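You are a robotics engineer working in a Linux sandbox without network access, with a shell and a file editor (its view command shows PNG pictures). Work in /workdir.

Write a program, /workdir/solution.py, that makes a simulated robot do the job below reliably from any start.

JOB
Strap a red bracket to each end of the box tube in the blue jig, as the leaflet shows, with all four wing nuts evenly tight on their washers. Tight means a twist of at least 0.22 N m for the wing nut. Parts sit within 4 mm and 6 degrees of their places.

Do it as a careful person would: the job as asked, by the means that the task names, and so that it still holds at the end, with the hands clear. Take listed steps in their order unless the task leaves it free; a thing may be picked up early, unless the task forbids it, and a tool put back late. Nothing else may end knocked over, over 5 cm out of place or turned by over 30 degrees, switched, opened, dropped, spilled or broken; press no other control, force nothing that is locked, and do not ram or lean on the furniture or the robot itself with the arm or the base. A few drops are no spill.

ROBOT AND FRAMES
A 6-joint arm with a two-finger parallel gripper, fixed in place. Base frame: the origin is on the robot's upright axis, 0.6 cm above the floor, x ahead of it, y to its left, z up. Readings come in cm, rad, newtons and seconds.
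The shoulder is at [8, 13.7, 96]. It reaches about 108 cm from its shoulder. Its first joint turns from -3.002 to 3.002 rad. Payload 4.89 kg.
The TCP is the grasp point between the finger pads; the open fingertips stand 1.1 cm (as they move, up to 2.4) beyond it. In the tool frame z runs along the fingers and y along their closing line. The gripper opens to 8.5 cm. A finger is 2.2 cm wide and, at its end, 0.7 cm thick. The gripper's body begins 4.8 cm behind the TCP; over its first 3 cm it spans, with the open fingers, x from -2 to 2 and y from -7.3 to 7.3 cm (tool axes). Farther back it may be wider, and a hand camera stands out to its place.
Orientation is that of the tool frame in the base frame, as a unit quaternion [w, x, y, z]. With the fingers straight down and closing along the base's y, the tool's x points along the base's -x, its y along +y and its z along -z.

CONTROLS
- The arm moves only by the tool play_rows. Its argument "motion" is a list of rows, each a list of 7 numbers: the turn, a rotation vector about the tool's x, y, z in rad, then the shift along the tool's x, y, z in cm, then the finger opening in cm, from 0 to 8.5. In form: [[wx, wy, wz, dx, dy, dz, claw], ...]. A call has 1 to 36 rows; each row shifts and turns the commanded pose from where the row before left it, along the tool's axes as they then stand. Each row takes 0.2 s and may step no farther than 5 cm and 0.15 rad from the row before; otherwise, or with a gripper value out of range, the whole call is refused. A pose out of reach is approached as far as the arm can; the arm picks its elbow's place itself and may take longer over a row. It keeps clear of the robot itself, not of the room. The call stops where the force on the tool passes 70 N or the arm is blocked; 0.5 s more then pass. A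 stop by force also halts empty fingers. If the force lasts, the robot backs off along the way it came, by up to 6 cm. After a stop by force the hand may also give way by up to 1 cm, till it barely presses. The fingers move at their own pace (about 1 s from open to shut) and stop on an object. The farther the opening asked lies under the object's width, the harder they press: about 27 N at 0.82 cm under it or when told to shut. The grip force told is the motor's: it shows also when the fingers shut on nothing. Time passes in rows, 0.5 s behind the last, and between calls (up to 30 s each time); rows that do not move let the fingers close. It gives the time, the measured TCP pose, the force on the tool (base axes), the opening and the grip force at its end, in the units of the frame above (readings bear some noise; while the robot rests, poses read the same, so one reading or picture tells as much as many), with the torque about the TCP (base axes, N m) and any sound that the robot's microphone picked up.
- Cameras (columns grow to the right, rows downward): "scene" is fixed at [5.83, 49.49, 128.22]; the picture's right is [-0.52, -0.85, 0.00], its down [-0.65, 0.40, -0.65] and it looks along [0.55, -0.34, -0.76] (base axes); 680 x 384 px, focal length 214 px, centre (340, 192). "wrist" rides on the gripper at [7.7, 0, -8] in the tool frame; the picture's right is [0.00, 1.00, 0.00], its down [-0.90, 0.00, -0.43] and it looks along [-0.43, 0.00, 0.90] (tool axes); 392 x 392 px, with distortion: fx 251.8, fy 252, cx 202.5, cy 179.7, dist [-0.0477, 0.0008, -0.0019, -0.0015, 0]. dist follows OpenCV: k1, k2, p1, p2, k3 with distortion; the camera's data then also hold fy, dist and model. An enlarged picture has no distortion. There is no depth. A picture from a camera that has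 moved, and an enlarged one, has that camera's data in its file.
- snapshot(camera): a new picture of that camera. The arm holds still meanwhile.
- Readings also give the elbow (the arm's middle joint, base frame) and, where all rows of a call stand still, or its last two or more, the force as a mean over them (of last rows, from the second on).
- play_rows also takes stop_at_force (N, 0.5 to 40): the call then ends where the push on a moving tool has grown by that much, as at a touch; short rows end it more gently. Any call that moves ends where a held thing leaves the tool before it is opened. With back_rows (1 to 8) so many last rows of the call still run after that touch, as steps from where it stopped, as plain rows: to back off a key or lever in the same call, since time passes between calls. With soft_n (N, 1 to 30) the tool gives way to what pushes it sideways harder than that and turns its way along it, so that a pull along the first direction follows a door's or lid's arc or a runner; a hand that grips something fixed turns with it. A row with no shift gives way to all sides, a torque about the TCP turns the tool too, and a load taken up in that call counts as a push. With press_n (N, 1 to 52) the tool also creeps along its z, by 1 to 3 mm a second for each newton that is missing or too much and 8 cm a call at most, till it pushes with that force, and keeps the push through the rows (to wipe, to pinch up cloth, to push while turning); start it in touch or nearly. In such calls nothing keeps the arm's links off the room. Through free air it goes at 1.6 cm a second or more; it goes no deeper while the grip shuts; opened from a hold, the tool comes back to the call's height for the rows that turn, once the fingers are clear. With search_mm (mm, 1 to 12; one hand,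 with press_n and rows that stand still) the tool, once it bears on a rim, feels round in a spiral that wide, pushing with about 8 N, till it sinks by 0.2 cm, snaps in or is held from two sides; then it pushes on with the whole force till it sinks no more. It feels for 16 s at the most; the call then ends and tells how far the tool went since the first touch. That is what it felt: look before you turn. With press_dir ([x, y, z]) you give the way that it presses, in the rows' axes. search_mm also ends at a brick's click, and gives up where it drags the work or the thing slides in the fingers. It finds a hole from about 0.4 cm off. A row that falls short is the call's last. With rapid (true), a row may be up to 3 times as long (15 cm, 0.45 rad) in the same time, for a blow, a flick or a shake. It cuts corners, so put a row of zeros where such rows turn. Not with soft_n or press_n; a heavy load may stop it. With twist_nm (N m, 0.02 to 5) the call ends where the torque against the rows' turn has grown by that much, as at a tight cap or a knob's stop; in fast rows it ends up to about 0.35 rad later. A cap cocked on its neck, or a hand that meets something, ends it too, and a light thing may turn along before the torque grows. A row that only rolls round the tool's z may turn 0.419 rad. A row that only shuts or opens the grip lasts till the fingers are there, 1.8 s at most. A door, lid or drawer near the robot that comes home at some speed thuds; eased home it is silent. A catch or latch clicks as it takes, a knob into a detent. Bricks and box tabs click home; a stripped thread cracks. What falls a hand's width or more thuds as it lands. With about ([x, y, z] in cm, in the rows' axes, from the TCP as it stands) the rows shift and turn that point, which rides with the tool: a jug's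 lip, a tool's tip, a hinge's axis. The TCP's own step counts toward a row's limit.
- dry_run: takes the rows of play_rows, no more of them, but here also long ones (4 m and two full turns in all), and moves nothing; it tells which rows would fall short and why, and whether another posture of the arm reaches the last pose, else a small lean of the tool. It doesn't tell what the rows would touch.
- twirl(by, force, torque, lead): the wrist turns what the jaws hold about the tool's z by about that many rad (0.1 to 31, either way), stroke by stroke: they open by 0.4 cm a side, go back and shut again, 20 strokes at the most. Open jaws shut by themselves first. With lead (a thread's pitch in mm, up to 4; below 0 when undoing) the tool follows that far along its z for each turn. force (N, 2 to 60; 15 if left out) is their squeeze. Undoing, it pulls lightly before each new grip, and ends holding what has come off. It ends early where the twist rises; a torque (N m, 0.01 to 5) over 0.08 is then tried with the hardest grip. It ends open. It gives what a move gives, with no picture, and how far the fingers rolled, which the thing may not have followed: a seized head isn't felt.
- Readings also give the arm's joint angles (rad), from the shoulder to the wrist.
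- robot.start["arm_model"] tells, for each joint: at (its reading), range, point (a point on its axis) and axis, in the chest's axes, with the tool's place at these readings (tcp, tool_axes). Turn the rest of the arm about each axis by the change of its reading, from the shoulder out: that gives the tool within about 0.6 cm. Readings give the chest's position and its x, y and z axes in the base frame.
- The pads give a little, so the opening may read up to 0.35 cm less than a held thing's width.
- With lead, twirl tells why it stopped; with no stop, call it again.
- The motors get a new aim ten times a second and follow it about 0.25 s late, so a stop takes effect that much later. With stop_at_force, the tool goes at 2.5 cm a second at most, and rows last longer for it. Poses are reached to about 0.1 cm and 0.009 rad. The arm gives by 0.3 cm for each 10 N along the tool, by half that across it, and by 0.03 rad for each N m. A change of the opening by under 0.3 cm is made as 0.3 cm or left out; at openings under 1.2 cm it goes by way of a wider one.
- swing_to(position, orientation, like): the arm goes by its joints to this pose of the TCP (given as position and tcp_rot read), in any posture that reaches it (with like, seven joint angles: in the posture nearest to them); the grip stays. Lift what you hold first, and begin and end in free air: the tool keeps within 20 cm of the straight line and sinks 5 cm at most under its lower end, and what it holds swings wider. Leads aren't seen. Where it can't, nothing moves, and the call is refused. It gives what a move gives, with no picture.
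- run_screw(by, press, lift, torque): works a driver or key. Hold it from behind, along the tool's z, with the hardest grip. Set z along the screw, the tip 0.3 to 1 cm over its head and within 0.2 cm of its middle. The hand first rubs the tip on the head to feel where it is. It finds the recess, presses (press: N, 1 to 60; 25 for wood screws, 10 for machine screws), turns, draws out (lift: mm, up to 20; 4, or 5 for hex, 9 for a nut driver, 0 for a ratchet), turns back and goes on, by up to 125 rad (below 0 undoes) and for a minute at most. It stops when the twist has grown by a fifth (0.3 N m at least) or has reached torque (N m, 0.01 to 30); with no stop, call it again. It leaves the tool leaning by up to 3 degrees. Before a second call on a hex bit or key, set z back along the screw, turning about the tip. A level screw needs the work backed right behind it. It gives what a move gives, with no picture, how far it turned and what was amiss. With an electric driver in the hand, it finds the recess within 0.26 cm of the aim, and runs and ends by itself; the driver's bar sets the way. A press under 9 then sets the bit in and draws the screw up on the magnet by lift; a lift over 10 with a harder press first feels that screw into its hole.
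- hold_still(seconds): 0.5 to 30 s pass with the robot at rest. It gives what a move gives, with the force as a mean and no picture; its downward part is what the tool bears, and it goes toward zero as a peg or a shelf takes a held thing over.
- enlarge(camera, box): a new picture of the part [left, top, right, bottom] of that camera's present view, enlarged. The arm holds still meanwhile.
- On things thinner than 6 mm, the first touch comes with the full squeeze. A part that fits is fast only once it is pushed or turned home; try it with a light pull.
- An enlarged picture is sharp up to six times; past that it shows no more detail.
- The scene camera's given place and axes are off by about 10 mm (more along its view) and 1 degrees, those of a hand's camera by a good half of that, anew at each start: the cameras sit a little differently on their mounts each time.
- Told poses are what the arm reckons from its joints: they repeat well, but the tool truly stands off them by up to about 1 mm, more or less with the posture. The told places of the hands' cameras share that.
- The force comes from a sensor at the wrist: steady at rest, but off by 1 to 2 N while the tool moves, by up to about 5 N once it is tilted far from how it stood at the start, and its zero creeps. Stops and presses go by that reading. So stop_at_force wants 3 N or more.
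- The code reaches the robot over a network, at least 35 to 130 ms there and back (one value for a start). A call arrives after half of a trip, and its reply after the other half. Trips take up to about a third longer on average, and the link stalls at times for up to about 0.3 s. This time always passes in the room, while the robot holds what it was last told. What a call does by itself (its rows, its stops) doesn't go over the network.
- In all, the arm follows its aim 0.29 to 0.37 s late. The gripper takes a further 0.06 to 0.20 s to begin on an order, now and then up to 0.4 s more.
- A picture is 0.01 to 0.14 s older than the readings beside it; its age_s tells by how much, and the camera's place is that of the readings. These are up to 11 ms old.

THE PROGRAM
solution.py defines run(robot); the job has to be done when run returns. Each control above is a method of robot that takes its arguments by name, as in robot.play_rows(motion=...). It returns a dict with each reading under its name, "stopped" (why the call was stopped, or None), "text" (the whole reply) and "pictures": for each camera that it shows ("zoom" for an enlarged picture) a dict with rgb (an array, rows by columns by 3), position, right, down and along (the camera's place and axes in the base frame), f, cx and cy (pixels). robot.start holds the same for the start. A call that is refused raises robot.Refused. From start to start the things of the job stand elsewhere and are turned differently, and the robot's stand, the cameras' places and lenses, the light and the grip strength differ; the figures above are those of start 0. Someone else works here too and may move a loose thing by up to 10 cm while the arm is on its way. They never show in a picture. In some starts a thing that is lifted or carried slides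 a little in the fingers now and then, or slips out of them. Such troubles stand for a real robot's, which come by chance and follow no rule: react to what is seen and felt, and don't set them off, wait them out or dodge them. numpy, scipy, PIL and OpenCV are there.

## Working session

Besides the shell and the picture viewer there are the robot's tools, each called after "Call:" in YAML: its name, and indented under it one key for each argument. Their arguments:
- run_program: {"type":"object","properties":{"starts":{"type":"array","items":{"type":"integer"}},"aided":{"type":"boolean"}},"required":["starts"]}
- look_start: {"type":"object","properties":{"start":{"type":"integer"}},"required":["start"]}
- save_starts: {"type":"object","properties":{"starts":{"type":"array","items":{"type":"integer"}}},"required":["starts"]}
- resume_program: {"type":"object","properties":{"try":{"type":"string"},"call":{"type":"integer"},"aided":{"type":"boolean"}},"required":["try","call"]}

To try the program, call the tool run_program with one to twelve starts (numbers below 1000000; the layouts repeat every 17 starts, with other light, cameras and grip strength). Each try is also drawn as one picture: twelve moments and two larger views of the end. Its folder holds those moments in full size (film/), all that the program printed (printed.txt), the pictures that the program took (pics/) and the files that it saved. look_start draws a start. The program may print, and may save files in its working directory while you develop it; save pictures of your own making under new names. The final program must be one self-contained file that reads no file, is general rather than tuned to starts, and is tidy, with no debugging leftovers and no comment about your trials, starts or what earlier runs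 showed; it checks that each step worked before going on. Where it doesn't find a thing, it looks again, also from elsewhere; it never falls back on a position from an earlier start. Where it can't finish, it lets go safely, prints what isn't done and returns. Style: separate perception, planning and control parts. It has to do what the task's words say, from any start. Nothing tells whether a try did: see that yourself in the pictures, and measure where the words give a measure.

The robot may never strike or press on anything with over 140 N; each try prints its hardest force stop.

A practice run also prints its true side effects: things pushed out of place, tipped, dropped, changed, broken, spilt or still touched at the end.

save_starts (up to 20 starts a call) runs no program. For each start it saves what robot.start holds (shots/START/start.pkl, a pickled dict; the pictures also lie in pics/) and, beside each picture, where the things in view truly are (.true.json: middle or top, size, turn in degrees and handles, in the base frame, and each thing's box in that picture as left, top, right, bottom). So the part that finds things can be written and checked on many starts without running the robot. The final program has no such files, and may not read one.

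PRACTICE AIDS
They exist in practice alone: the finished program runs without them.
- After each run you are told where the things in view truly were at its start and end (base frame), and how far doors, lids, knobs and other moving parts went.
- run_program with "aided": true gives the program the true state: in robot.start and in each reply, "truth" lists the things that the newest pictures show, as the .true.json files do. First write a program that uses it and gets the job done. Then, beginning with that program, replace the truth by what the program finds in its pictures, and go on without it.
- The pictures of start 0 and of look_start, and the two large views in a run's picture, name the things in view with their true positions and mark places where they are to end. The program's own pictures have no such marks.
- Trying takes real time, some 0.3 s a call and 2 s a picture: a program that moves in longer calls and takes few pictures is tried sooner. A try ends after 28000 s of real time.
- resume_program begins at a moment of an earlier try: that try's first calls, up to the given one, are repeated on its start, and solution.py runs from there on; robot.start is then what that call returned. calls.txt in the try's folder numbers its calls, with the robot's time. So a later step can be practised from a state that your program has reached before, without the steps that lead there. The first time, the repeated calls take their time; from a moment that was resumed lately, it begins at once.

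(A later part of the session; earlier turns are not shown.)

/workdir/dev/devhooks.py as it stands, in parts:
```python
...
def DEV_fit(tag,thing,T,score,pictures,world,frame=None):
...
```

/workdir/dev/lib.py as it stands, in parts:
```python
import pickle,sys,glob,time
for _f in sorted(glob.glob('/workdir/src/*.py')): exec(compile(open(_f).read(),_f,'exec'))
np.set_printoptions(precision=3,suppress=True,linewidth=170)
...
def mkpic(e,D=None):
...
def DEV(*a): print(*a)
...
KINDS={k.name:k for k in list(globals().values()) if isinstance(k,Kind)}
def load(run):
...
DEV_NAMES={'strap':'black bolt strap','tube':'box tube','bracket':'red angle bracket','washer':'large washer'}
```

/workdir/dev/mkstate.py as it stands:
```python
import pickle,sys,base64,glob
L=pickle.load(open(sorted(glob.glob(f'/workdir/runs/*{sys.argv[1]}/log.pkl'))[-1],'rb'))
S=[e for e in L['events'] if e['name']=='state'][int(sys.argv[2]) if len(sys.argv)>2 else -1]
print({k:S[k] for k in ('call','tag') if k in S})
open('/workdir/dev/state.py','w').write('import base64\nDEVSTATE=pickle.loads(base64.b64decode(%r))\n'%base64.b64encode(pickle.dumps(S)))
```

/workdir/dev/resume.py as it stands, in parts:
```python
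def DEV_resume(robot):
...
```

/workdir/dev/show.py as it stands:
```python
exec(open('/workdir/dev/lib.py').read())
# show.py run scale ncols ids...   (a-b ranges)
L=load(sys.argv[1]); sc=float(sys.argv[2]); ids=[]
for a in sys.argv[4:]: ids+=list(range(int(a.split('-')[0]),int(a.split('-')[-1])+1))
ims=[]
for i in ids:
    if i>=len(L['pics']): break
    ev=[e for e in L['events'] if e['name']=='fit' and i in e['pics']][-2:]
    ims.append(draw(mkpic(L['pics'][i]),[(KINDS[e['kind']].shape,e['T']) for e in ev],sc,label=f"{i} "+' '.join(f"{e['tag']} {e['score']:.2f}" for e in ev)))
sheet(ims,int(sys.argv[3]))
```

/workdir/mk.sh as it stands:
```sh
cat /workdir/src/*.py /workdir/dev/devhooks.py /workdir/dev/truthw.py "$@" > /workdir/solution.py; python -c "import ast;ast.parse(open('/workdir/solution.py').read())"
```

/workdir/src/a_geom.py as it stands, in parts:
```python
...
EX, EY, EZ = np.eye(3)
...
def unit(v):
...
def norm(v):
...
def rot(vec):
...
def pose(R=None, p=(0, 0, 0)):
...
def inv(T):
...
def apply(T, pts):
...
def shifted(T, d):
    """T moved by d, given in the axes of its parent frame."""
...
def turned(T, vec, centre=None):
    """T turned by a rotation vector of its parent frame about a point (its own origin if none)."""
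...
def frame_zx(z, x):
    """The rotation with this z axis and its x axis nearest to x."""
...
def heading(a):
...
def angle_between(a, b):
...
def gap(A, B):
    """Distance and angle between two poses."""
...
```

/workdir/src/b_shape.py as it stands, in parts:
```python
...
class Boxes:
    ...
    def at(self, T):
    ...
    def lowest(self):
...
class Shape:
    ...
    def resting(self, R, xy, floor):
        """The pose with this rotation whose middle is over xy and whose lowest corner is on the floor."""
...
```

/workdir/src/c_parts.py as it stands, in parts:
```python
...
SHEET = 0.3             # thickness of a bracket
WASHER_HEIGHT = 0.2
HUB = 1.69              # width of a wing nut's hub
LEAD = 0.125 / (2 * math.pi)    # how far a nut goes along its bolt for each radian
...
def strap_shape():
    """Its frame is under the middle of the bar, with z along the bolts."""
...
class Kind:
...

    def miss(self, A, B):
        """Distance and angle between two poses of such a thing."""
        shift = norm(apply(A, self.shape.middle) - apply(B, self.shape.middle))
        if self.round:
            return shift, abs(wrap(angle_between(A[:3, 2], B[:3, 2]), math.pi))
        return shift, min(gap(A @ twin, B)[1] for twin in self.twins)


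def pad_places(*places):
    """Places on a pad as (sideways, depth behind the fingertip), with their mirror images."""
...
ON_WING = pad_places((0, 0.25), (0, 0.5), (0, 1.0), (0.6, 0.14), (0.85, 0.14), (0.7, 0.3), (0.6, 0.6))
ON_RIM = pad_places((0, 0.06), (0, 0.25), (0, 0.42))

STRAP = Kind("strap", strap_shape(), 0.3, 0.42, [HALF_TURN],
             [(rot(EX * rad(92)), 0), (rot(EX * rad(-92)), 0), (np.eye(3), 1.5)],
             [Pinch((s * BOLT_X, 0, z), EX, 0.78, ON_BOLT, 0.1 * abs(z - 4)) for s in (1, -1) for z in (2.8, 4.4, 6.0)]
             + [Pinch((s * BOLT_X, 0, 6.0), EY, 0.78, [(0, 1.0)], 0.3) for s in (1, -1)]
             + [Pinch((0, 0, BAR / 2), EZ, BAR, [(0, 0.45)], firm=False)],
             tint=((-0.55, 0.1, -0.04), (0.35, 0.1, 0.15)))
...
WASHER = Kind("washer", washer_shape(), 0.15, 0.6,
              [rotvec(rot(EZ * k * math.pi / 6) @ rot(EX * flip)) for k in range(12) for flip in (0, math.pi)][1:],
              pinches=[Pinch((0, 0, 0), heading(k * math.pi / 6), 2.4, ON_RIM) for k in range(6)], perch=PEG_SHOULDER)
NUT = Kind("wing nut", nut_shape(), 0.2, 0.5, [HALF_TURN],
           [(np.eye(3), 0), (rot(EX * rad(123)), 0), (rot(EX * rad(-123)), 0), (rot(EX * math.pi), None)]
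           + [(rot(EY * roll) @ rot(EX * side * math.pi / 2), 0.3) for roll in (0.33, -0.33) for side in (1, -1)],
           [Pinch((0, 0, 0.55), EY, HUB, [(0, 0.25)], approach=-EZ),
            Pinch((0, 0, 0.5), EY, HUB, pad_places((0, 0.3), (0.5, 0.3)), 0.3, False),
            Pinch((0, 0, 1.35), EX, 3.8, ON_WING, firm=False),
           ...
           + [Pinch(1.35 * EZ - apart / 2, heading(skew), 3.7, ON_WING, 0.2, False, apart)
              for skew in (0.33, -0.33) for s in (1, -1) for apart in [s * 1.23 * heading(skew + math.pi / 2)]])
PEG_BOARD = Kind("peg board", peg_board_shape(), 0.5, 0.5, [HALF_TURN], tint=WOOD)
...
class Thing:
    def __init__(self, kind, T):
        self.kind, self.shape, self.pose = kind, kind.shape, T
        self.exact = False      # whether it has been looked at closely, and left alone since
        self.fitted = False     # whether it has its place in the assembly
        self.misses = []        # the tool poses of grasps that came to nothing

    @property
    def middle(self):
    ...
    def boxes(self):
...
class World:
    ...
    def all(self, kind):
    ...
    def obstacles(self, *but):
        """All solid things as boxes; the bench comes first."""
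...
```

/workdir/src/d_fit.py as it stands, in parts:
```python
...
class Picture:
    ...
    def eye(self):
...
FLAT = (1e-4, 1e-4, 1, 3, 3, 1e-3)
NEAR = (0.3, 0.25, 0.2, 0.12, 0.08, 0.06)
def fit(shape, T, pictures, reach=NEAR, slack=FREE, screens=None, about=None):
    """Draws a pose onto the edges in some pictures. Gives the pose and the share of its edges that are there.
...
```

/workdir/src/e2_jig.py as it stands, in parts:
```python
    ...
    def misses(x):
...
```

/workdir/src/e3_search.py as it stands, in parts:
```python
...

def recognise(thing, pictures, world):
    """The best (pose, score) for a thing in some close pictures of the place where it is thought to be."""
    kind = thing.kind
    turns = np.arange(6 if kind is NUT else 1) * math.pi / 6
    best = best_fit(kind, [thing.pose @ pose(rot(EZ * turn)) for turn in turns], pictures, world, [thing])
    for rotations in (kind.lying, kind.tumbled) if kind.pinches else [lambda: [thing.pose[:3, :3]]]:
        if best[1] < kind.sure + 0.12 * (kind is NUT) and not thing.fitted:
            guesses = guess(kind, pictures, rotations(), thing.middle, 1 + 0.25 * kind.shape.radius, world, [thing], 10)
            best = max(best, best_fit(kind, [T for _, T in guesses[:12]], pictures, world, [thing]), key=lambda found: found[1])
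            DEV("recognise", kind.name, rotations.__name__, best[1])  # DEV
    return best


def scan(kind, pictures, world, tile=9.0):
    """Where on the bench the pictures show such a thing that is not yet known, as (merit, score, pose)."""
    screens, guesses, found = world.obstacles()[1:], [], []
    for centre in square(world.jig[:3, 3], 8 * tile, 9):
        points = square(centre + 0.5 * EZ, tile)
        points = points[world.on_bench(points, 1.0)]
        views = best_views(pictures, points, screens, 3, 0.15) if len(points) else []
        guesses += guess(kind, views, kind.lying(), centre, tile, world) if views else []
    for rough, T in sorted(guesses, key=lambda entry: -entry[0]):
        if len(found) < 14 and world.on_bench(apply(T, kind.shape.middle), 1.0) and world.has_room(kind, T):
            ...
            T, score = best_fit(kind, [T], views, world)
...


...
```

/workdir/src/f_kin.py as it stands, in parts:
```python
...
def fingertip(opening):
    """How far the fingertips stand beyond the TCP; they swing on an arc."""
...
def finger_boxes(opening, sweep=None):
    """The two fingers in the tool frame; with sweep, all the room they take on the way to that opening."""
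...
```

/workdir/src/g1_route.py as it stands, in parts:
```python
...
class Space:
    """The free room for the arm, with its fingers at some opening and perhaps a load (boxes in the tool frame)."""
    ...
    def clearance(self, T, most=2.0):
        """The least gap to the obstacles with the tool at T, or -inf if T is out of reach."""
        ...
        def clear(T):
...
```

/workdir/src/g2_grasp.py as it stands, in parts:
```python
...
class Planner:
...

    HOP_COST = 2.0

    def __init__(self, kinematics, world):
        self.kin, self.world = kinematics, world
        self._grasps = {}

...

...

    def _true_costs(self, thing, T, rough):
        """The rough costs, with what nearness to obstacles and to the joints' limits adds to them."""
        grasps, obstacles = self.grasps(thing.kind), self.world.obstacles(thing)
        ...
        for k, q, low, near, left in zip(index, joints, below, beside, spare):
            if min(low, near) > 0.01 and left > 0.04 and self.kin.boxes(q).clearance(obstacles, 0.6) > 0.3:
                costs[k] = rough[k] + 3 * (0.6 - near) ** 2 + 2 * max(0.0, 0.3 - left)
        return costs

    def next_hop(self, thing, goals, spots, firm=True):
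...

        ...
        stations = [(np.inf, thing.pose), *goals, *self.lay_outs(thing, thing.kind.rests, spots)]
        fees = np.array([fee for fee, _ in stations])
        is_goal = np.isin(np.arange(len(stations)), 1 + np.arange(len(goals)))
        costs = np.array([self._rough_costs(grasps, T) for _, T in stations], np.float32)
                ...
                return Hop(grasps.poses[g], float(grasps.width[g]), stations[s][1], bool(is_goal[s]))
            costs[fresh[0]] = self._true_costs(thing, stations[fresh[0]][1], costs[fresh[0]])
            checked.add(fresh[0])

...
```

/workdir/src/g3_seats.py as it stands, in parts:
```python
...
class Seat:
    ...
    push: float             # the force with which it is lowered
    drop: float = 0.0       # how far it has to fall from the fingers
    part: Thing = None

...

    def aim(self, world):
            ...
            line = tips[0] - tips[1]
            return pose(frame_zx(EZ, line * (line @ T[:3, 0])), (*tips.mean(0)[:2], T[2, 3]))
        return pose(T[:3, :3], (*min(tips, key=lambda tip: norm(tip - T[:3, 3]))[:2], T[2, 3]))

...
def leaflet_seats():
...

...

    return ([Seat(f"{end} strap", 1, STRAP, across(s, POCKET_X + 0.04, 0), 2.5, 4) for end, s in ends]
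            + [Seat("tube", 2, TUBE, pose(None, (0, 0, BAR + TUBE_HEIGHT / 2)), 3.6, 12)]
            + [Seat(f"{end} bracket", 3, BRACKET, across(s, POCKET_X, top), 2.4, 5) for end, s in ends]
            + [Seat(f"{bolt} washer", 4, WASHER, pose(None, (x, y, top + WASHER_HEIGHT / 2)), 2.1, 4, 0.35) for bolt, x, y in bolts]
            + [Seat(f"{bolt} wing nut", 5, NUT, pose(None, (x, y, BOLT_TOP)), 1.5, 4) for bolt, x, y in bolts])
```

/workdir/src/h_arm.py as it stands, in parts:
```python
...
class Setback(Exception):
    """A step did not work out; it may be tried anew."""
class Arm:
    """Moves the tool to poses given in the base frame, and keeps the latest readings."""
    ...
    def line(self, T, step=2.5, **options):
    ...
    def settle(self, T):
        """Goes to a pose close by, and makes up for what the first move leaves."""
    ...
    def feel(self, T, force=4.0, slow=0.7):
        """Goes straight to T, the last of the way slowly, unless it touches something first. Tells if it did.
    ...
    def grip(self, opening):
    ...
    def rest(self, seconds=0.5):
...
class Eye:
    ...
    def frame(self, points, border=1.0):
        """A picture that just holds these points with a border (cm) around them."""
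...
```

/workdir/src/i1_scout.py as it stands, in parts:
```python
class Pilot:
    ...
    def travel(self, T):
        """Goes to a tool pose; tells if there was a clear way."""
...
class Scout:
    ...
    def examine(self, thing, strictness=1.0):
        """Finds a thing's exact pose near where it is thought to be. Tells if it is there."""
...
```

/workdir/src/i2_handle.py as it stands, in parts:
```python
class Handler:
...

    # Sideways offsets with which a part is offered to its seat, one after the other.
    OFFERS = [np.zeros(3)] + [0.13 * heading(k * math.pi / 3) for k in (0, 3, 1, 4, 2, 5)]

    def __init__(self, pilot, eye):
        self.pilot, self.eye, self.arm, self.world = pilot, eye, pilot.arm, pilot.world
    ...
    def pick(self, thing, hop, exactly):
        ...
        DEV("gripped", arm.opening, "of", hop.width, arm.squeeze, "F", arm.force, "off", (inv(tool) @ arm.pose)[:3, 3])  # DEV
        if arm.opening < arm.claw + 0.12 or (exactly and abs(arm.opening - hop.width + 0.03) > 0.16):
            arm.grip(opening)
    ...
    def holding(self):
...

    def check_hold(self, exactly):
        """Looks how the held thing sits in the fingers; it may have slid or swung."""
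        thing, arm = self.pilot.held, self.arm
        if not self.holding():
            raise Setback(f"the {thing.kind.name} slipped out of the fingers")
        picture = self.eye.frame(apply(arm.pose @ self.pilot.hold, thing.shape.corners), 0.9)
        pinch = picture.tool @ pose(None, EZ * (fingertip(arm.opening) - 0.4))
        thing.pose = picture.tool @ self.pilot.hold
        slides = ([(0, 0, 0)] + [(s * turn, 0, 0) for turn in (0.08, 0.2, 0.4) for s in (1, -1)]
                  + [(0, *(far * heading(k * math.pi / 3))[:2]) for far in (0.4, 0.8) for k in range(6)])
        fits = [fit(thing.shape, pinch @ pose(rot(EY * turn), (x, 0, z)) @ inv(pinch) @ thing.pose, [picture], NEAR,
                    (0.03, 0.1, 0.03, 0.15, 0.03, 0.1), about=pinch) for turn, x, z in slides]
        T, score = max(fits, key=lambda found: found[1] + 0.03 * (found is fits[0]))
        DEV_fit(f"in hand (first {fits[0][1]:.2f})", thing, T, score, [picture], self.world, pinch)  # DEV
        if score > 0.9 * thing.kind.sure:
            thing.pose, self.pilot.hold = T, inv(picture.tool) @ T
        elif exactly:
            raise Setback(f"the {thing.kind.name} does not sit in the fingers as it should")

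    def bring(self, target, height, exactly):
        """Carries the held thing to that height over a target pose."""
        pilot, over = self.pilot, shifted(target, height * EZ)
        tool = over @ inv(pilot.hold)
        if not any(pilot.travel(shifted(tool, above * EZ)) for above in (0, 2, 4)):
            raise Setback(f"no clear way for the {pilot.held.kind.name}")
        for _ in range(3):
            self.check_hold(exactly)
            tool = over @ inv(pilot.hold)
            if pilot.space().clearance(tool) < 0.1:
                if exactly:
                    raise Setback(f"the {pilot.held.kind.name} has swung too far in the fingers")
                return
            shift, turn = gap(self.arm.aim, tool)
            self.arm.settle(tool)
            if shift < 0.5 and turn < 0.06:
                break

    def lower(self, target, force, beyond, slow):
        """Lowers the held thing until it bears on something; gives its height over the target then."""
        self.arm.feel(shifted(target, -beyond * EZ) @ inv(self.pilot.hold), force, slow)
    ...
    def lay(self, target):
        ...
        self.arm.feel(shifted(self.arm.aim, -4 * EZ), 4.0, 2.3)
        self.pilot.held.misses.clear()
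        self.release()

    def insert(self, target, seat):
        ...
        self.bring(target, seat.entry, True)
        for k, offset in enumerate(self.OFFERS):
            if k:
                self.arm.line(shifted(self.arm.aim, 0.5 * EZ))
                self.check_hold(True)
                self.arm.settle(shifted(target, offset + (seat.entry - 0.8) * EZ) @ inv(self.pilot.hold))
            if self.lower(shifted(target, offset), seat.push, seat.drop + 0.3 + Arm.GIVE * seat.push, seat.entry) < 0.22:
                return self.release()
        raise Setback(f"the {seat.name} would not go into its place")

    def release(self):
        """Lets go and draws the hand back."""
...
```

```bash
cd /workdir && cat > /tmp/p.py <<'E'
import re
def sub(f,a,b,n=1):
    s=open('/workdir/src/'+f).read(); assert s.count(a)>=1,(f,a); assert n!=1 or s.count(a)==1,(f,a,'many')
    open('/workdir/src/'+f,'w').write(s.replace(a,b))
E
cp /tmp/p.py dev/p.py
cat > /tmp/e.py <<'E'
exec(open('/workdir/dev/p.py').read())
f='c_parts.py'
sub(f,'WASHER_HEIGHT = 0.2\n','WASHER_HEIGHT = 0.15\n')
sub(f,'''    def miss(self, A, B):''','''    def level(self, R):
        """The rest that is nearest to a rotation, at the same heading."""
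        rests = [rest for rest, _ in self.rests] + [np.eye(3)]
        up = max((R @ (rest[2] @ twin[:3, :3]) for rest in rests for twin in self.twins), key=lambda v: v[2])
        return rot(unit(np.cross(up, EZ)) * angle_between(up, EZ)) @ R

    def miss(self, A, B):''')
sub(f,'ON_RIM = pad_places((0, 0.06), (0, 0.25), (0, 0.42))','ON_RIM = pad_places((0, 0.11), (0, 0.25), (0, 0.42), (0.93, 0.05))')
sub(f,'strap_shape(), 0.3, 0.42,','strap_shape(), 0.3, 0.38,')
sub(f,'''           + [(rot(EY * roll) @ rot(EX * side * math.pi / 2), 0.3) for roll in (0.33, -0.33) for side in (1, -1)],''',
'''           + [(rot(EY * roll) @ rot(EX * side * math.pi / 2), 0.3 if roll else None)
              for roll in (0.36, 0, -0.36) for side in (1, -1)],''')
sub(f,'for skew in (0.33, -0.33)','for skew in (0.36, -0.36)')
sub(f,'''        self.misses = []        # the tool poses of grasps that came to nothing
''','''        self.misses = []        # the tool poses of grasps that came to nothing
        self.halts = []         # the poses in which it has been put down on its way
''')
f='e3_search.py'
sub(f,'''def recognise(thing, pictures, world):''','''def at_rest(thing, T, score, pictures, world):
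    """The (pose, score) in which a thing lies exactly on what is under it, if that suits as well as the given one."""
    kind, shape = thing.kind, thing.shape
    middle = apply(T, shape.middle)
    for floor in (world.floor(middle + 0.1 * EZ, thing), world.bench + (kind.perch or 0)):
        level = shape.resting(kind.level(T[:3, :3]), middle, floor)
        if np.abs(apply(level, shape.corners) - apply(T, shape.corners)).max() < 0.28:
            found = fit(shape, level, pictures, NEAR[2:], FLAT, world.obstacles(thing)[1:])
            DEV("at rest", score, found[1], "dz", apply(level, shape.middle)[2] - middle[2], "turn", gap(level, T)[1])  # DEV
            if found[1] > 0.8 * score:
                return found[0], max(score, found[1])
    return T, score


def recognise(thing, pictures, world):''')
sub(f,'''rotations.__name__, best[1])  # DEV
    return best
''','''rotations.__name__, best[1])  # DEV
    return best if best[0] is None else at_rest(thing, *best, pictures, world)
''')
f='g2_grasp.py'
sub(f,'''    def _true_costs(self, thing, T, rough):
        """The rough costs, with what nearness to obstacles and to the joints' limits adds to them."""''',
'''    def _true_costs(self, thing, T, rough, margins):
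        """The rough costs, with what nearness to obstacles and to the joints' limits adds to them.

        margins are the least gaps to the floor and to other things, and the least angle left to the joints.
        """''')
sub(f,'''            if min(low, near) > 0.01 and left > 0.04 and self.kin.boxes(q).clearance(obstacles, 0.6) > 0.3:
                costs[k] = rough[k] + 3 * (0.6 - near) ** 2 + 2 * max(0.0, 0.3 - left)''',
'''            if np.greater((low, near, left), margins).all() and self.kin.boxes(q).clearance(obstacles, 0.6) > 0.3:
                costs[k] = rough[k] + 3 * (0.6 - near) ** 2 + 2 * max(0.0, 0.3 - left) + 5 * max(0.0, -low)''')
sub(f,'''            costs[fresh[0]] = self._true_costs(thing, stations[fresh[0]][1], costs[fresh[0]])
            checked.add(fresh[0])''','''            s = fresh[0]
            margins = self.AT_START if s == 0 else self.AT_GOAL if is_goal[s] else self.AT_HALT
            costs[s] = self._true_costs(thing, stations[s][1], costs[s], margins)
            checked.add(s)''')
sub(f,'''    HOP_COST = 2.0
''','''    HOP_COST = 2.0
    # A halt needs wider margins than the place where a part is, since it never comes to lie quite as planned.
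    AT_START, AT_GOAL, AT_HALT = (-0.06, 0.01, 0.04), (0.01, 0.01, 0.04), (0.01, 0.25, 0.1)
''')
sub(f,'''        fees = np.array([fee for fee, _ in stations])
''','''        fees = np.array([fee + sum(np.abs(T - halt).max() < 0.6 for halt in thing.halts) for fee, T in stations])
''')
f='g3_seats.py'
sub(f,'''    drop: float = 0.0       # how far it has to fall from the fingers
''','''    play: float = 0.15      # by how much the aim is changed when it does not go in
    drop: float = 0.0       # how far it has to fall from the fingers
''')
sub(f,'''            return pose(frame_zx(EZ, line * (line @ T[:3, 0])), (*tips.mean(0)[:2], T[2, 3]))''',
'''            return pose(frame_zx(EZ, line * (line @ T[:3, 0])), (*(tips.mean(0) + 0.03 * T[:3, 1])[:2], T[2, 3]))''')
sub(f,'0), 2.5, 4) for','0), 2.5, 8, 0.25) for')
sub(f,'3.6, 12)]','3.6, 12, 0.25)]')
sub(f,'top), 2.4, 5)','top), 4.2, 5)')
sub(f,'''2.1, 4, 0.35) for bolt, x, y in bolts]''','''2.1, 4, drop=0.35)
               for bolt, x, y in bolts]''')
f='i2_handle.py'
sub(f,'''    # Sideways offsets with which a part is offered to its seat, one after the other.
    OFFERS = [np.zeros(3)] + [0.13 * heading(k * math.pi / 3) for k in (0, 3, 1, 4, 2, 5)]

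''','')
sub(f,'''(exactly and abs(arm.opening - hop.width + 0.03) > 0.16)''','''(exactly and not -0.2 - 0.15 * thing.kind.round < arm.opening - hop.width < 0.14)''')
s=open('/workdir/src/'+f).read()
a=s.index('    def check_hold'); b=s.index('    def lower')
s=s[:a]+'''    def check_hold(self, exactly):
        """Makes sure that the thing is still held. With exactly, looks how it sits: it may have slid or swung."""
        thing, arm = self.pilot.held, self.arm
        if not self.holding():
            raise Setback(f"the {thing.kind.name} slipped out of the fingers")
        if exactly:
            picture = self.eye.frame(apply(arm.pose @ self.pilot.hold, thing.shape.corners), 0.9)
            pinch = picture.tool @ pose(None, EZ * (fingertip(arm.opening) - 0.4))
            thing.pose = picture.tool @ self.pilot.hold
            T, score = fit_in_hand(thing, picture, pinch)
            DEV_fit("in hand", thing, T, score, [picture], self.world, pinch)  # DEV
            if score < 0.9 * thing.kind.sure:
                raise Setback(f"the {thing.kind.name} does not sit in the fingers as it should")
            thing.pose, self.pilot.hold = T, inv(picture.tool) @ T

    def bring(self, target, height, exactly):
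        """Carries the held thing to that height over a target pose."""
        arm, pilot, over = self.arm, self.pilot, shifted(target, height * EZ)
        tool = over @ inv(pilot.hold)
        if not any(pilot.travel(shifted(tool, above * EZ)) for above in (0, 2, 4)):
            raise Setback(f"no clear way for the {pilot.held.kind.name}")
        for _ in range(3):
            self.check_hold(exactly)
            tool = over @ inv(pilot.hold)
            if Space(arm.kin, self.world.obstacles(pilot.held), arm.opening).clearance(tool) < 0.1:
                raise Setback(f"the {pilot.held.kind.name} has swung too far in the fingers")
            shift, turn = gap(arm.aim, tool)
            if exactly or shift > 0.5:
                arm.settle(tool)
            if shift < 0.5 and turn < 0.06:
                break

    def offers(self, play):
        """Offsets with which to offer a part to its seat; its place is least sure across the closing line."""
        along = unit(self.arm.pose[:3, 1] * (1, 1, 0))
        steps = ((0, 0), (1, 0), (-1, 0), (0, 0.9), (0, -0.9), (2, 0), (-2, 0), (3, 0), (-3, 0))
        return [play * (a * np.cross(along, EZ) + b * along) for a, b in steps]

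'''+s[b:]
open('/workdir/src/'+f,'w').write(s)
sub(f,'''        for k, offset in enumerate(self.OFFERS):
            if k:
                self.arm.line(shifted(self.arm.aim, 0.5 * EZ))
                self.check_hold(True)
                self.arm.settle(shifted(target, offset + (seat.entry - 0.8) * EZ) @ inv(self.pilot.hold))
            if self.lower(shifted(target, offset), seat.push, seat.drop + 0.3 + Arm.GIVE * seat.push, seat.entry) < 0.22:
                return self.release()
''','''        height = None
        for offset in self.offers(seat.play):
            if height is not None:
                self.arm.line(shifted(self.arm.aim, 0.5 * EZ))
                self.check_hold(True)
                self.arm.settle(shifted(target, offset + (height + 0.5) * EZ) @ inv(self.pilot.hold))
            height = self.lower(shifted(target, offset), seat.push, seat.drop + 0.4 + Arm.GIVE * seat.push, seat.entry)
            if height < (0.22 if seat.drop else 0.4):
                return self.release()
''')
sub(f,'''        self.pilot.held.misses.clear()
''','''        self.pilot.held.misses.clear()
        self.pilot.held.halts.append(target)
''')
sub('e3_search.py','''def scan(kind''','''def fit_in_hand(thing, picture, pinch):
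    """The (pose, score) of a held thing, which may have slid or swung about the pinch; the less, the likelier."""
    def merit(found):
        shift, turn = gap(pinch, found[0] @ inv(thing.pose) @ pinch)
        return found[1] - 0.14 * shift - 0.3 * turn

    swings = [pinch[:3, 1] * turn for turn in (0.08, 0.2, 0.4)] + [thing.pose[:3, 2] * turn for turn in (0.06, 0.12)]
    starts = ([thing.pose] + [turned(thing.pose, s * swing, pinch[:3, 3]) for swing in swings for s in (1, -1)]
              + [shifted(thing.pose, far * pinch[:3, [2, 0, 1]] @ heading(k * math.pi / 3)) for far in (0.4, 0.8) for k in range(6)])
    slack = (0.04, 0.1, 0.04, 0.15, 0.03, 0.1)
    return max((fit(thing.shape, T, [picture], NEAR, slack, about=pinch) for T in starts), key=merit)


def scan(kind''')
E
python /tmp/e.py && cat > dev/t_hand.py <<'E'
exec(open('/workdir/dev/lib.py').read())
cv2.setNumThreads(1)
def cases(runs):
    for f in sorted(sum((glob.glob(f'/workdir/runs/{r}_*/log.pkl') for r in runs),[])):
        L=pickle.load(open(f,'rb'))
        for e in L['events']:
            if e['name']=='fit' and e['tag'].startswith('in hand'):
                i=e['pics'][0]; K=KINDS[e['kind']]
                if i not in L['truth']: continue
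                c=[np.array(t['centre']) for t in L['truth'][i] if t['name']==DEV_NAMES.get(K.name,K.name)]
                if not c: continue
                m=apply(e['T'],K.shape.middle); c=min(c,key=lambda c:norm(c-m)); p=mkpic(L['pics'][i])
                if norm(c-m)<2 and (K is not STRAP or p.opening>.5) and (K is not NUT or abs(p.opening-1.67)<.1): yield f[14:-8],i,K,p,e,c
if __name__=='__main__' and sys.argv[0].endswith('t_hand.py'):
  for f,i,K,p,e,c in cases(sys.argv[1:]):
    pinch=p.tool@pose(None,EZ*(fingertip(p.opening)-.4))
    T,s=fit_in_hand(Thing(K,e['prior']),p,pinch); d=(c-apply(T,K.shape.middle))@pinch[:3,:3]; d0=(c-apply(e['prior'],K.shape.middle))@pinch[:3,:3]
    if max(norm(d),norm(d0))>.2: print(f,i,K.name,'prior',d0.round(2),f'{s:.2f}',d.round(2))
E
python dev/t_hand.py 022 014
```

```text
022_start5 137 strap prior [0.02 0.06 0.2 ] 0.59 [-0.01  0.07  0.08]
022_start5 144 strap prior [-0.06 -0.05  0.3 ] 0.63 [-0.07 -0.05 -0.03]
022_start5 152 strap prior [ 0.12 -0.   -0.23] 0.53 [ 0.14 -0.   -0.25]
022_start5 153 strap prior [ 0.11 -0.07 -0.18] 0.53 [ 0.13 -0.07 -0.2 ]
022_start5 155 strap prior [ 0.13  0.01 -0.26] 0.53 [ 0.12  0.   -0.25]
022_start5 156 strap prior [ 0.13  0.03 -0.17] 0.56 [ 0.14  0.03 -0.19]
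022_start5 238 washer prior [ 0.19  0.06 -0.27] 0.88 [ 0.17  0.07 -0.22]
```

```bash
cd /workdir
python dev/mkstate.py 022_start7 20; sed -n 450,460p runs/022_start7/calls.txt; sed -n '/\[14[0-5]|/p' runs/022_start7/log.txt | cut -c1-150
cat > dev/x10.py <<'E'
def body(robot):
    job=DEV_resume(robot); arm,W,H=job.arm,job.world,job.handler
    w=min(W.all(WASHER),key=lambda t:t.middle[2])
    for press,ask,tilt,roll in ((0,1.7,0,0),(0.15,1.7,0,0.4),(0.3,1.7,0,0.8),(0.0,2.0,0,0.2),(0.15,2.0,0,0.6),(0.3,2.0,0,1.0),(0.1,1.9,0.3,0),(0.1,1.9,0.55,0)):
        w.exact=False
        if not job.scout.examine(w): DEV('lost'); return
        R=W.jig[:3,:3]@rot(EZ*roll)@frame_zx(-EZ,-EY)@rot(EY*-tilt)
        tool=pose(R,w.middle-R@((0.93,0,fingertip(2.4)-.05) if tilt else (0,0,fingertip(2.4)-.075)))
        if tilt and finger_boxes(2.4).at(tool).lowest()<W.bench-.2: tool=pose(R,w.middle-R@(-0.93,0,fingertip(2.4)-.05))
        job.pilot.travel(shifted(tool,4*EZ)); arm.grip(3.2)
        arm.feel(shifted(tool,0.3*EZ),slow=.1); t=arm.feel(shifted(tool,-0.5*EZ),3.0,1.0)
        z=arm.pose[2,3]; DEV('VAR',press,ask,tilt,'touch',t,z-tool[2,3],arm.force)
        arm.line(pose(R,(*tool[:2,3],z-press))); DEV(' pressed',arm.pose[2,3]-z,arm.force)
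        arm.grip(ask); DEV(' grip',arm.opening,arm.squeeze,arm.pose[2,3]-z,arm.force)
        job.scout.eye.frame(apply(w.pose,w.shape.corners),1.0)
        arm.line(shifted(arm.aim,2*EZ),0.5); arm.rest(1.0); DEV(' lifted',arm.opening,arm.squeeze)
        job.scout.eye.frame(apply(shifted(w.pose,2*EZ),w.shape.corners),1.0)
        if arm.opening>ask+.1:
            a=arm.aim; arm.line(shifted(a,(0,0,8))); arm.line(shifted(a,(0,6,8))); arm.line(a); DEV(' carried',arm.opening,arm.squeeze)
        arm.feel(shifted(arm.aim,-2.5*EZ),4,2); arm.grip(3.4); arm.line(shifted(arm.aim,5*EZ))
E
sh mk.sh dev/state.py dev/resume.py dev/x10.py
```

```text
{'call': 455}
450 797.8 s play_rows
451 798.7 s play_rows
452 800.3 s play_rows
453 802.3 s play_rows
454 803.8 s hold_still
455 805.6 s play_rows
456 807.4 s play_rows
457 809.0 s play_rows
458 809.0 s enlarge
459 812.3 s play_rows
460 812.3 s enlarge
[140|430] in hand (first 0.79) washer 0.79 at [  0.44 -14.86   1.78] tilt 2.1 moved [-0.01  0.01  0.01] [-0.2  0.  -0. ] | truth-fit [-0.03  0.04 -0.0
[140|437] state 19 t 776.100 real 634 cpu 115
[143|444] examine washer 0.73 at [  0.51 -14.85  -0.74] tilt 0.6 moved [-0.01  0.05 -0.65] [-0.9 -0.8  3.2] | truth-fit [0.06 0.03 0.06] tilt 0
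[143|444] rough hop washer 2.395 [ 0.  0. -1.]
[144|446] last look washer 0.73 at [  0.52 -14.82  -0.74] tilt 0.6 moved [0.01 0.03 0.  ] [-0.  -0.  -0.8] | truth-fit [ 0.05 -0.    0.06] tilt 0
[144|450] touch floor True 0.049 height 0.232
[144|452] gripped 1.670 of 2.395 0.400 F [-0.8  0.1  4. ] off [ 0.009  0.002 -0.128]
[144|453] SETBACK the fingers did not get the washer
[144|455] state 20 t 805.600 real 651 cpu 116
```

Call:
resume_program:
  try: "022_start7"
  call: 455
  aided: true

```text
start 7: the program ran to its end; ended at 1043 s after 145 calls; force stops 0; side effects: none; picture: runs/023_start7/film.png
truly, at the start (base frame, cm): box tube middle [13.9, 79.9, 76.3], turned -157.0 degrees; black bolt strap middle [48.5, 64.3, 73.8], turned -34.0 degrees; red angle bracket middle [23.7, 68.6, 77.1], turned -109.0 degrees; large washer middle [66.4, 38.0, 75.6], turned -138.0 degrees; large washer middle [70.4, 33.5, 75.6], turned -138.0 degrees; black bolt strap middle [62.8, 51.3, 73.8], turned -35.0 degrees; red angle bracket middle [30.9, 66.3, 77.1], turned -109.0 degrees; large washer middle [70.0, 41.3, 75.6], turned -138.0 degrees; large washer middle [74.1, 36.9, 75.6], turned -138.0 degrees; wing nut middle [67.7, 29.8, 75.3], turned 5.0 degrees; wing nut middle [54.5, 24.4, 74.1], turned -125.0 degrees; wing nut middle [58.8, 22.6, 74.1], turned -45.0 degrees; wing nut middle [76.7, 40.6, 74.1], turned 85.0 degrees; square picket middle [69.5, 14.6, 84.0], turned -41.0 degrees; square picket middle [72.5, 18.0, 84.0], turned -41.0 degrees; peg board middle [66.5, 34.1, 74.6], turned -48.0 degrees
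truly, at the end (base frame, cm): box tube middle [47.2, 47.6, 77.3], turned 139.0 degrees; red angle bracket middle [54.4, 41.2, 78.7], turned 48.0 degrees; large washer middle [38.0, 36.1, 73.4], turned -177.0 degrees; large washer middle [70.4, 33.5, 75.6], turned -138.0 degrees; black bolt strap middle [54.3, 41.4, 77.8], turned 48.0 degrees; red angle bracket middle [40.0, 54.0, 78.7], turned -132.0 degrees; large washer middle [70.1, 41.3, 75.6], turned -138.0 degrees; large washer middle [74.1, 36.9, 75.6], turned -138.0 degrees; wing nut middle [76.7, 40.6, 74.1], turned 85.0 degrees; peg board middle [66.6, 34.1, 74.6], turned -48.0 degrees; batten board middle [26.7, 67.6, 76.0], turned -19.0 degrees; square picket middle [69.5, 14.6, 84.0], turned -41.0 degrees; leaflet middle [66.5, 66.7, 88.0], turned -39.0 degrees; square picket middle [72.5, 18.0, 84.0], turned -41.0 degrees; square picket middle [75.5, 21.4, 84.0], turned -41.0 degrees; square picket middle [78.4, 24.8, 84.0], turned -41.0 degrees

  File "solution.py", line 1488, in play
    self._take(self.robot.play_rows(motion=rows.round(6).tolist(), **({"rapid": True} if rapid else options)))
               ~~~~~~~~~~~~~~~~~~~~^^^^^^^^^^^^^^^^^^^^^^^^^^^^^^^^^^^^^^^^^^^^^^^^^^^^^^^^^^^^^^^^^^^^^^^^^^
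  File "solution.py", line 2150, in f
    r=getattr(s._r,n)(**k); DEVLOG['calls']+=1
           ~~~~~~~~~~~~^^
Refused: row 2 steps farther than a row can; nothing moved
```

```bash
cd /workdir && cut -c1-200 runs/023_start7/log.txt
```

```text
[2|8] at rest 0.702 0.711 dz -0.021 turn 0.016
[2|8] examine washer 0.71 at [  0.51 -14.77  -0.72] tilt 0.0 moved [-0.    0.08  0.02] [-0.6 -0.3  4.5] | truth-fit [ 0.06 -0.05  0.04] tilt 0
[2|13] VAR 0 1.700 0 touch True -0.038 [-0.7  0.3  0.5]
[2|14]  pressed 0.020 [-0.5  0.3  0.1]
[2|15]  grip 1.520 0.000 0.270 [-2.1 -0.4  7.5]
[3|18]  lifted 1.520 0.100
[7|30] at rest 0.723 0.718 dz -0.013 turn 0.020
[7|30] examine washer 0.72 at [  0.61 -14.75  -0.72] tilt 0.0 moved [ 0.1   0.02 -0.  ] [ 0.   0.  -0.5] | truth-fit [ 0.04 -0.01  0.04] tilt 0
[7|35] VAR 0.150 1.700 0 touch True -0.038 [-0.3  0.4  0.4]
[7|36]  pressed 0.010 [-0.8  0.   5.5]
[7|37]  grip 2.200 27.200 0.100 [-2.   0.2  7.1]
[8|40]  lifted 2.200 27.100
[9|44]  carried 2.200 26.700
[12|55] at rest 0.718 0.718 dz 0.002 turn 0.014
[12|55] examine washer 0.72 at [  0.63 -14.73  -0.73] tilt 0.0 moved [ 0.02  0.02 -0.  ] [-0.  -0.  -0.6] | truth-fit [ 0.01 -0.03  0.04] tilt 0
[12|60] VAR 0.300 1.700 0 touch True -0.058 [-0.2  0.3  0.3]
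[12|61]  pressed 0.000 [0.4 1.3 7.3]
[12|62]  grip 1.730 2.400 0.280 [-3.7  0.3 15.5]
[13|65]  lifted 1.670 0.100
[17|77] at rest 0.723 0.728 dz -0.015 turn 0.042
[17|77] examine washer 0.73 at [  0.6  -14.73  -0.72] tilt 0.0 moved [-0.03 -0.    0.  ] [-0. -0. 16.] | truth-fit [ 0.04 -0.02  0.04] tilt 0
[17|82] VAR 0.000 2.000 0 touch True -0.028 [-0.2  0.5  0.1]
[17|83]  pressed 0.010 [-0.2  0.5  0.1]
[17|84]  grip 1.960 0.000 0.230 [-0.9 -0.2  5. ]
[18|87]  lifted 1.960 0.000
[22|99] at rest 0.719 0.712 dz -0.003 turn 0.010
[22|99] examine washer 0.72 at [  0.65 -14.7   -0.72] tilt 0.0 moved [ 0.05  0.03 -0.  ] [0.  0.  9.7] | truth-fit [0.07 0.01 0.04] tilt 0
[22|104] VAR 0.150 2.000 0 touch True -0.038 [-0.2  0.1 -0.1]
[22|105]  pressed 0.000 [1.1 1.  2.5]
[22|106]  grip 2.030 0.800 0.250 [-1.7 -1.1 11. ]
[23|109]  lifted 1.990 0.100
[27|121] at rest 0.730 0.719 dz -0.007 turn 0.014
[27|121] examine washer 0.73 at [  0.67 -14.69  -0.72] tilt 0.0 moved [0.02 0.01 0.  ] [-0.  -0.   0.6] | truth-fit [0.05 0.01 0.04] tilt 0
[27|126] VAR 0.300 2.000 0 touch True -0.038 [-0.2  0.7  0.5]
[27|127]  pressed -0.010 [-1.4 -0.7  7.8]
[27|128]  grip 1.810 0.800 0.250 [-1.8 -1.1 15.3]
[28|131]  lifted 2.070 0.000
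[32|143] at rest 0.716 0.726 dz -0.004 turn 0.021
[32|143] examine washer 0.73 at [  0.7  -14.64  -0.72] tilt 0.0 moved [ 0.03  0.05 -0.  ] [-0.  -0.  -5.1] | truth-fit [ 0.02 -0.05  0.04] tilt 0
[32|144] Traceback (most recent call last):
  File "solution.py", line 2157, in DEV_run
    try: body(DEV_Robot(robot))
         ~~~~^^^^^^^^^^^^^^^^^^
  File "solution.py", line 2224, in body
    arm.feel(shifted(tool,0.3*EZ),slow=.1); t=arm.feel(shifted(tool,-0.5*EZ),3.0,1.0)
    ~~~~~~~~^^^^^^^^^^^^^^^^^^^^^^^^^^^^^^
  File "solution.py", line 1532, in feel
    if len(marks) < 2 or not self.play([blend(start, T, m / length) for m in marks[1:]], stop_at_force=force):
                             ~~~~~~~~~^^^^^^^^^^^^^^^^^^^^^^^^^^^^^^^^^^^^^^^^^^^^^^^^^^^^^^^^^^^^^^^^^^^^^^^
  File "solution.py", line 1488, in play
    self._take(self.robot.play_rows(motion=rows.round(6).tolist(), **({"rapid": True} if rapid else options)))
               ~~~~~~~~~~~~~~~~~~~~^^^^^^^^^^^^^^^^^^^^^^^^^^^^^^^^^^^^^^^^^^^^^^^^^^^^^^^^^^^^^^^^^^^^^^^^^^
  File "solution.py", line 2150, in f
    r=getattr(s._r,n)(**k); DEVLOG['calls']+=1
           ~~~~~~~~~~~~^^
Refused: row 2 steps farther than a row can; nothing moved

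[32|144] real 615.657 cpu 4.032
```

```bash
cd /workdir && python dev/show.py 023_start7 1 4 3 4 8 9 13 18 23 28
cat > dev/x10.py <<'E'
def body(robot):
    job=DEV_resume(robot); arm,W,H=job.arm,job.world,job.handler
    w=min(W.all(WASHER),key=lambda t:t.middle[2])
    job.scout.examine(w)
    def T(roll): return pose(W.jig[:3,:3]@rot(EZ*roll)@frame_zx(-EZ,-EY),w.middle+EZ*(fingertip(2.4)-.075))
    tool=T(0); job.pilot.travel(shifted(tool,4*EZ)); arm.grip(3.0)
    arm.feel(shifted(tool,0.3*EZ),slow=.1); t=arm.feel(shifted(tool,-0.5*EZ),3.0,1.0); z=arm.pose[2,3]
    for press,ask,op in ((0.15,1.7,3.0),(-0.05,1.7,3.0),(0.15,0,3.0)):
        for roll in np.arange(0,0.8,0.13):
            arm.line(shifted(T(roll),.4*EZ)); arm.line(pose(T(roll)[:3,:3],(*tool[:2,3],z-press))); f=arm.force[2]; dz=arm.pose[2,3]-z
            arm.grip(ask); DEV(press,ask,roll,'pressed',dz,f,' grip',arm.opening,arm.squeeze,arm.pose[2,3]-z,arm.force)
            arm.grip(op)
    job.scout.examine(w)
E
sh mk.sh dev/state.py dev/resume.py dev/x10.py
```

```text
(no output)
```

View /workdir/v/a.png

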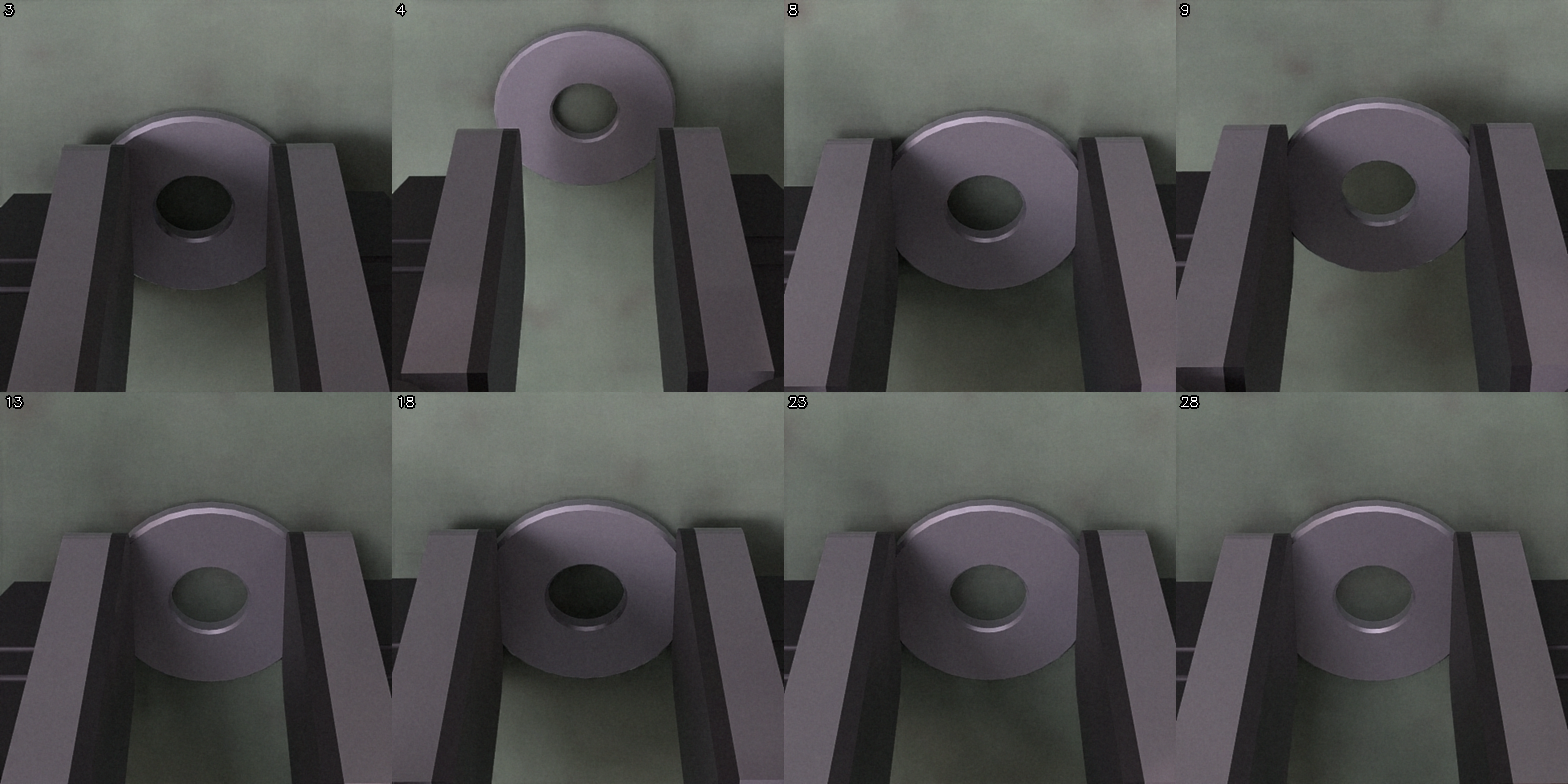

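Call:
resume_program:
  try: "022_start7"
  call: 455
  aided: true

```text
start 7: the program ran to its end; ended at 1001 s after 104 calls; force stops 2, the hardest at 125 N; side effects: none; picture: runs/024_start7/film.png
truly, at the start (base frame, cm): box tube middle [13.9, 79.9, 76.3], turned -157.0 degrees; black bolt strap middle [48.5, 64.3, 73.8], turned -34.0 degrees; red angle bracket middle [23.7, 68.6, 77.1], turned -109.0 degrees; large washer middle [66.4, 38.0, 75.6], turned -138.0 degrees; large washer middle [70.4, 33.5, 75.6], turned -138.0 degrees; black bolt strap middle [62.8, 51.3, 73.8], turned -35.0 degrees; red angle bracket middle [30.9, 66.3, 77.1], turned -109.0 degrees; large washer middle [70.0, 41.3, 75.6], turned -138.0 degrees; large washer middle [74.1, 36.9, 75.6], turned -138.0 degrees; wing nut middle [67.7, 29.8, 75.3], turned 5.0 degrees; wing nut middle [54.5, 24.4, 74.1], turned -125.0 degrees; wing nut middle [58.8, 22.6, 74.1], turned -45.0 degrees; wing nut middle [76.7, 40.6, 74.1], turned 85.0 degrees; square picket middle [69.5, 14.6, 84.0], turned -41.0 degrees; square picket middle [72.5, 18.0, 84.0], turned -41.0 degrees; peg board middle [66.5, 34.1, 74.6], turned -48.0 degrees
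truly, at the end (base frame, cm): box tube middle [47.2, 47.6, 77.3], turned 139.0 degrees; red angle bracket middle [54.4, 41.2, 78.7], turned 48.0 degrees; large washer middle [36.8, 36.7, 73.4], turned 171.0 degrees; large washer middle [70.4, 33.5, 75.6], turned -138.0 degrees; black bolt strap middle [54.3, 41.4, 77.8], turned 48.0 degrees; red angle bracket middle [40.0, 54.0, 78.7], turned -132.0 degrees; large washer middle [70.1, 41.3, 75.6], turned -138.0 degrees; large washer middle [74.1, 36.9, 75.6], turned -138.0 degrees; wing nut middle [76.7, 40.6, 74.1], turned 85.0 degrees; peg board middle [66.6, 34.1, 74.6], turned -48.0 degrees; batten board middle [26.7, 67.6, 76.0], turned -19.0 degrees; leaflet middle [66.5, 66.7, 88.0], turned -39.0 degrees; square picket middle [69.5, 14.6, 84.0], turned -41.0 degrees; square picket middle [72.5, 18.0, 84.0], turned -41.0 degrees; square picket middle [75.5, 21.4, 84.0], turned -41.0 degrees; square picket middle [78.4, 24.8, 84.0], turned -41.0 degrees
```

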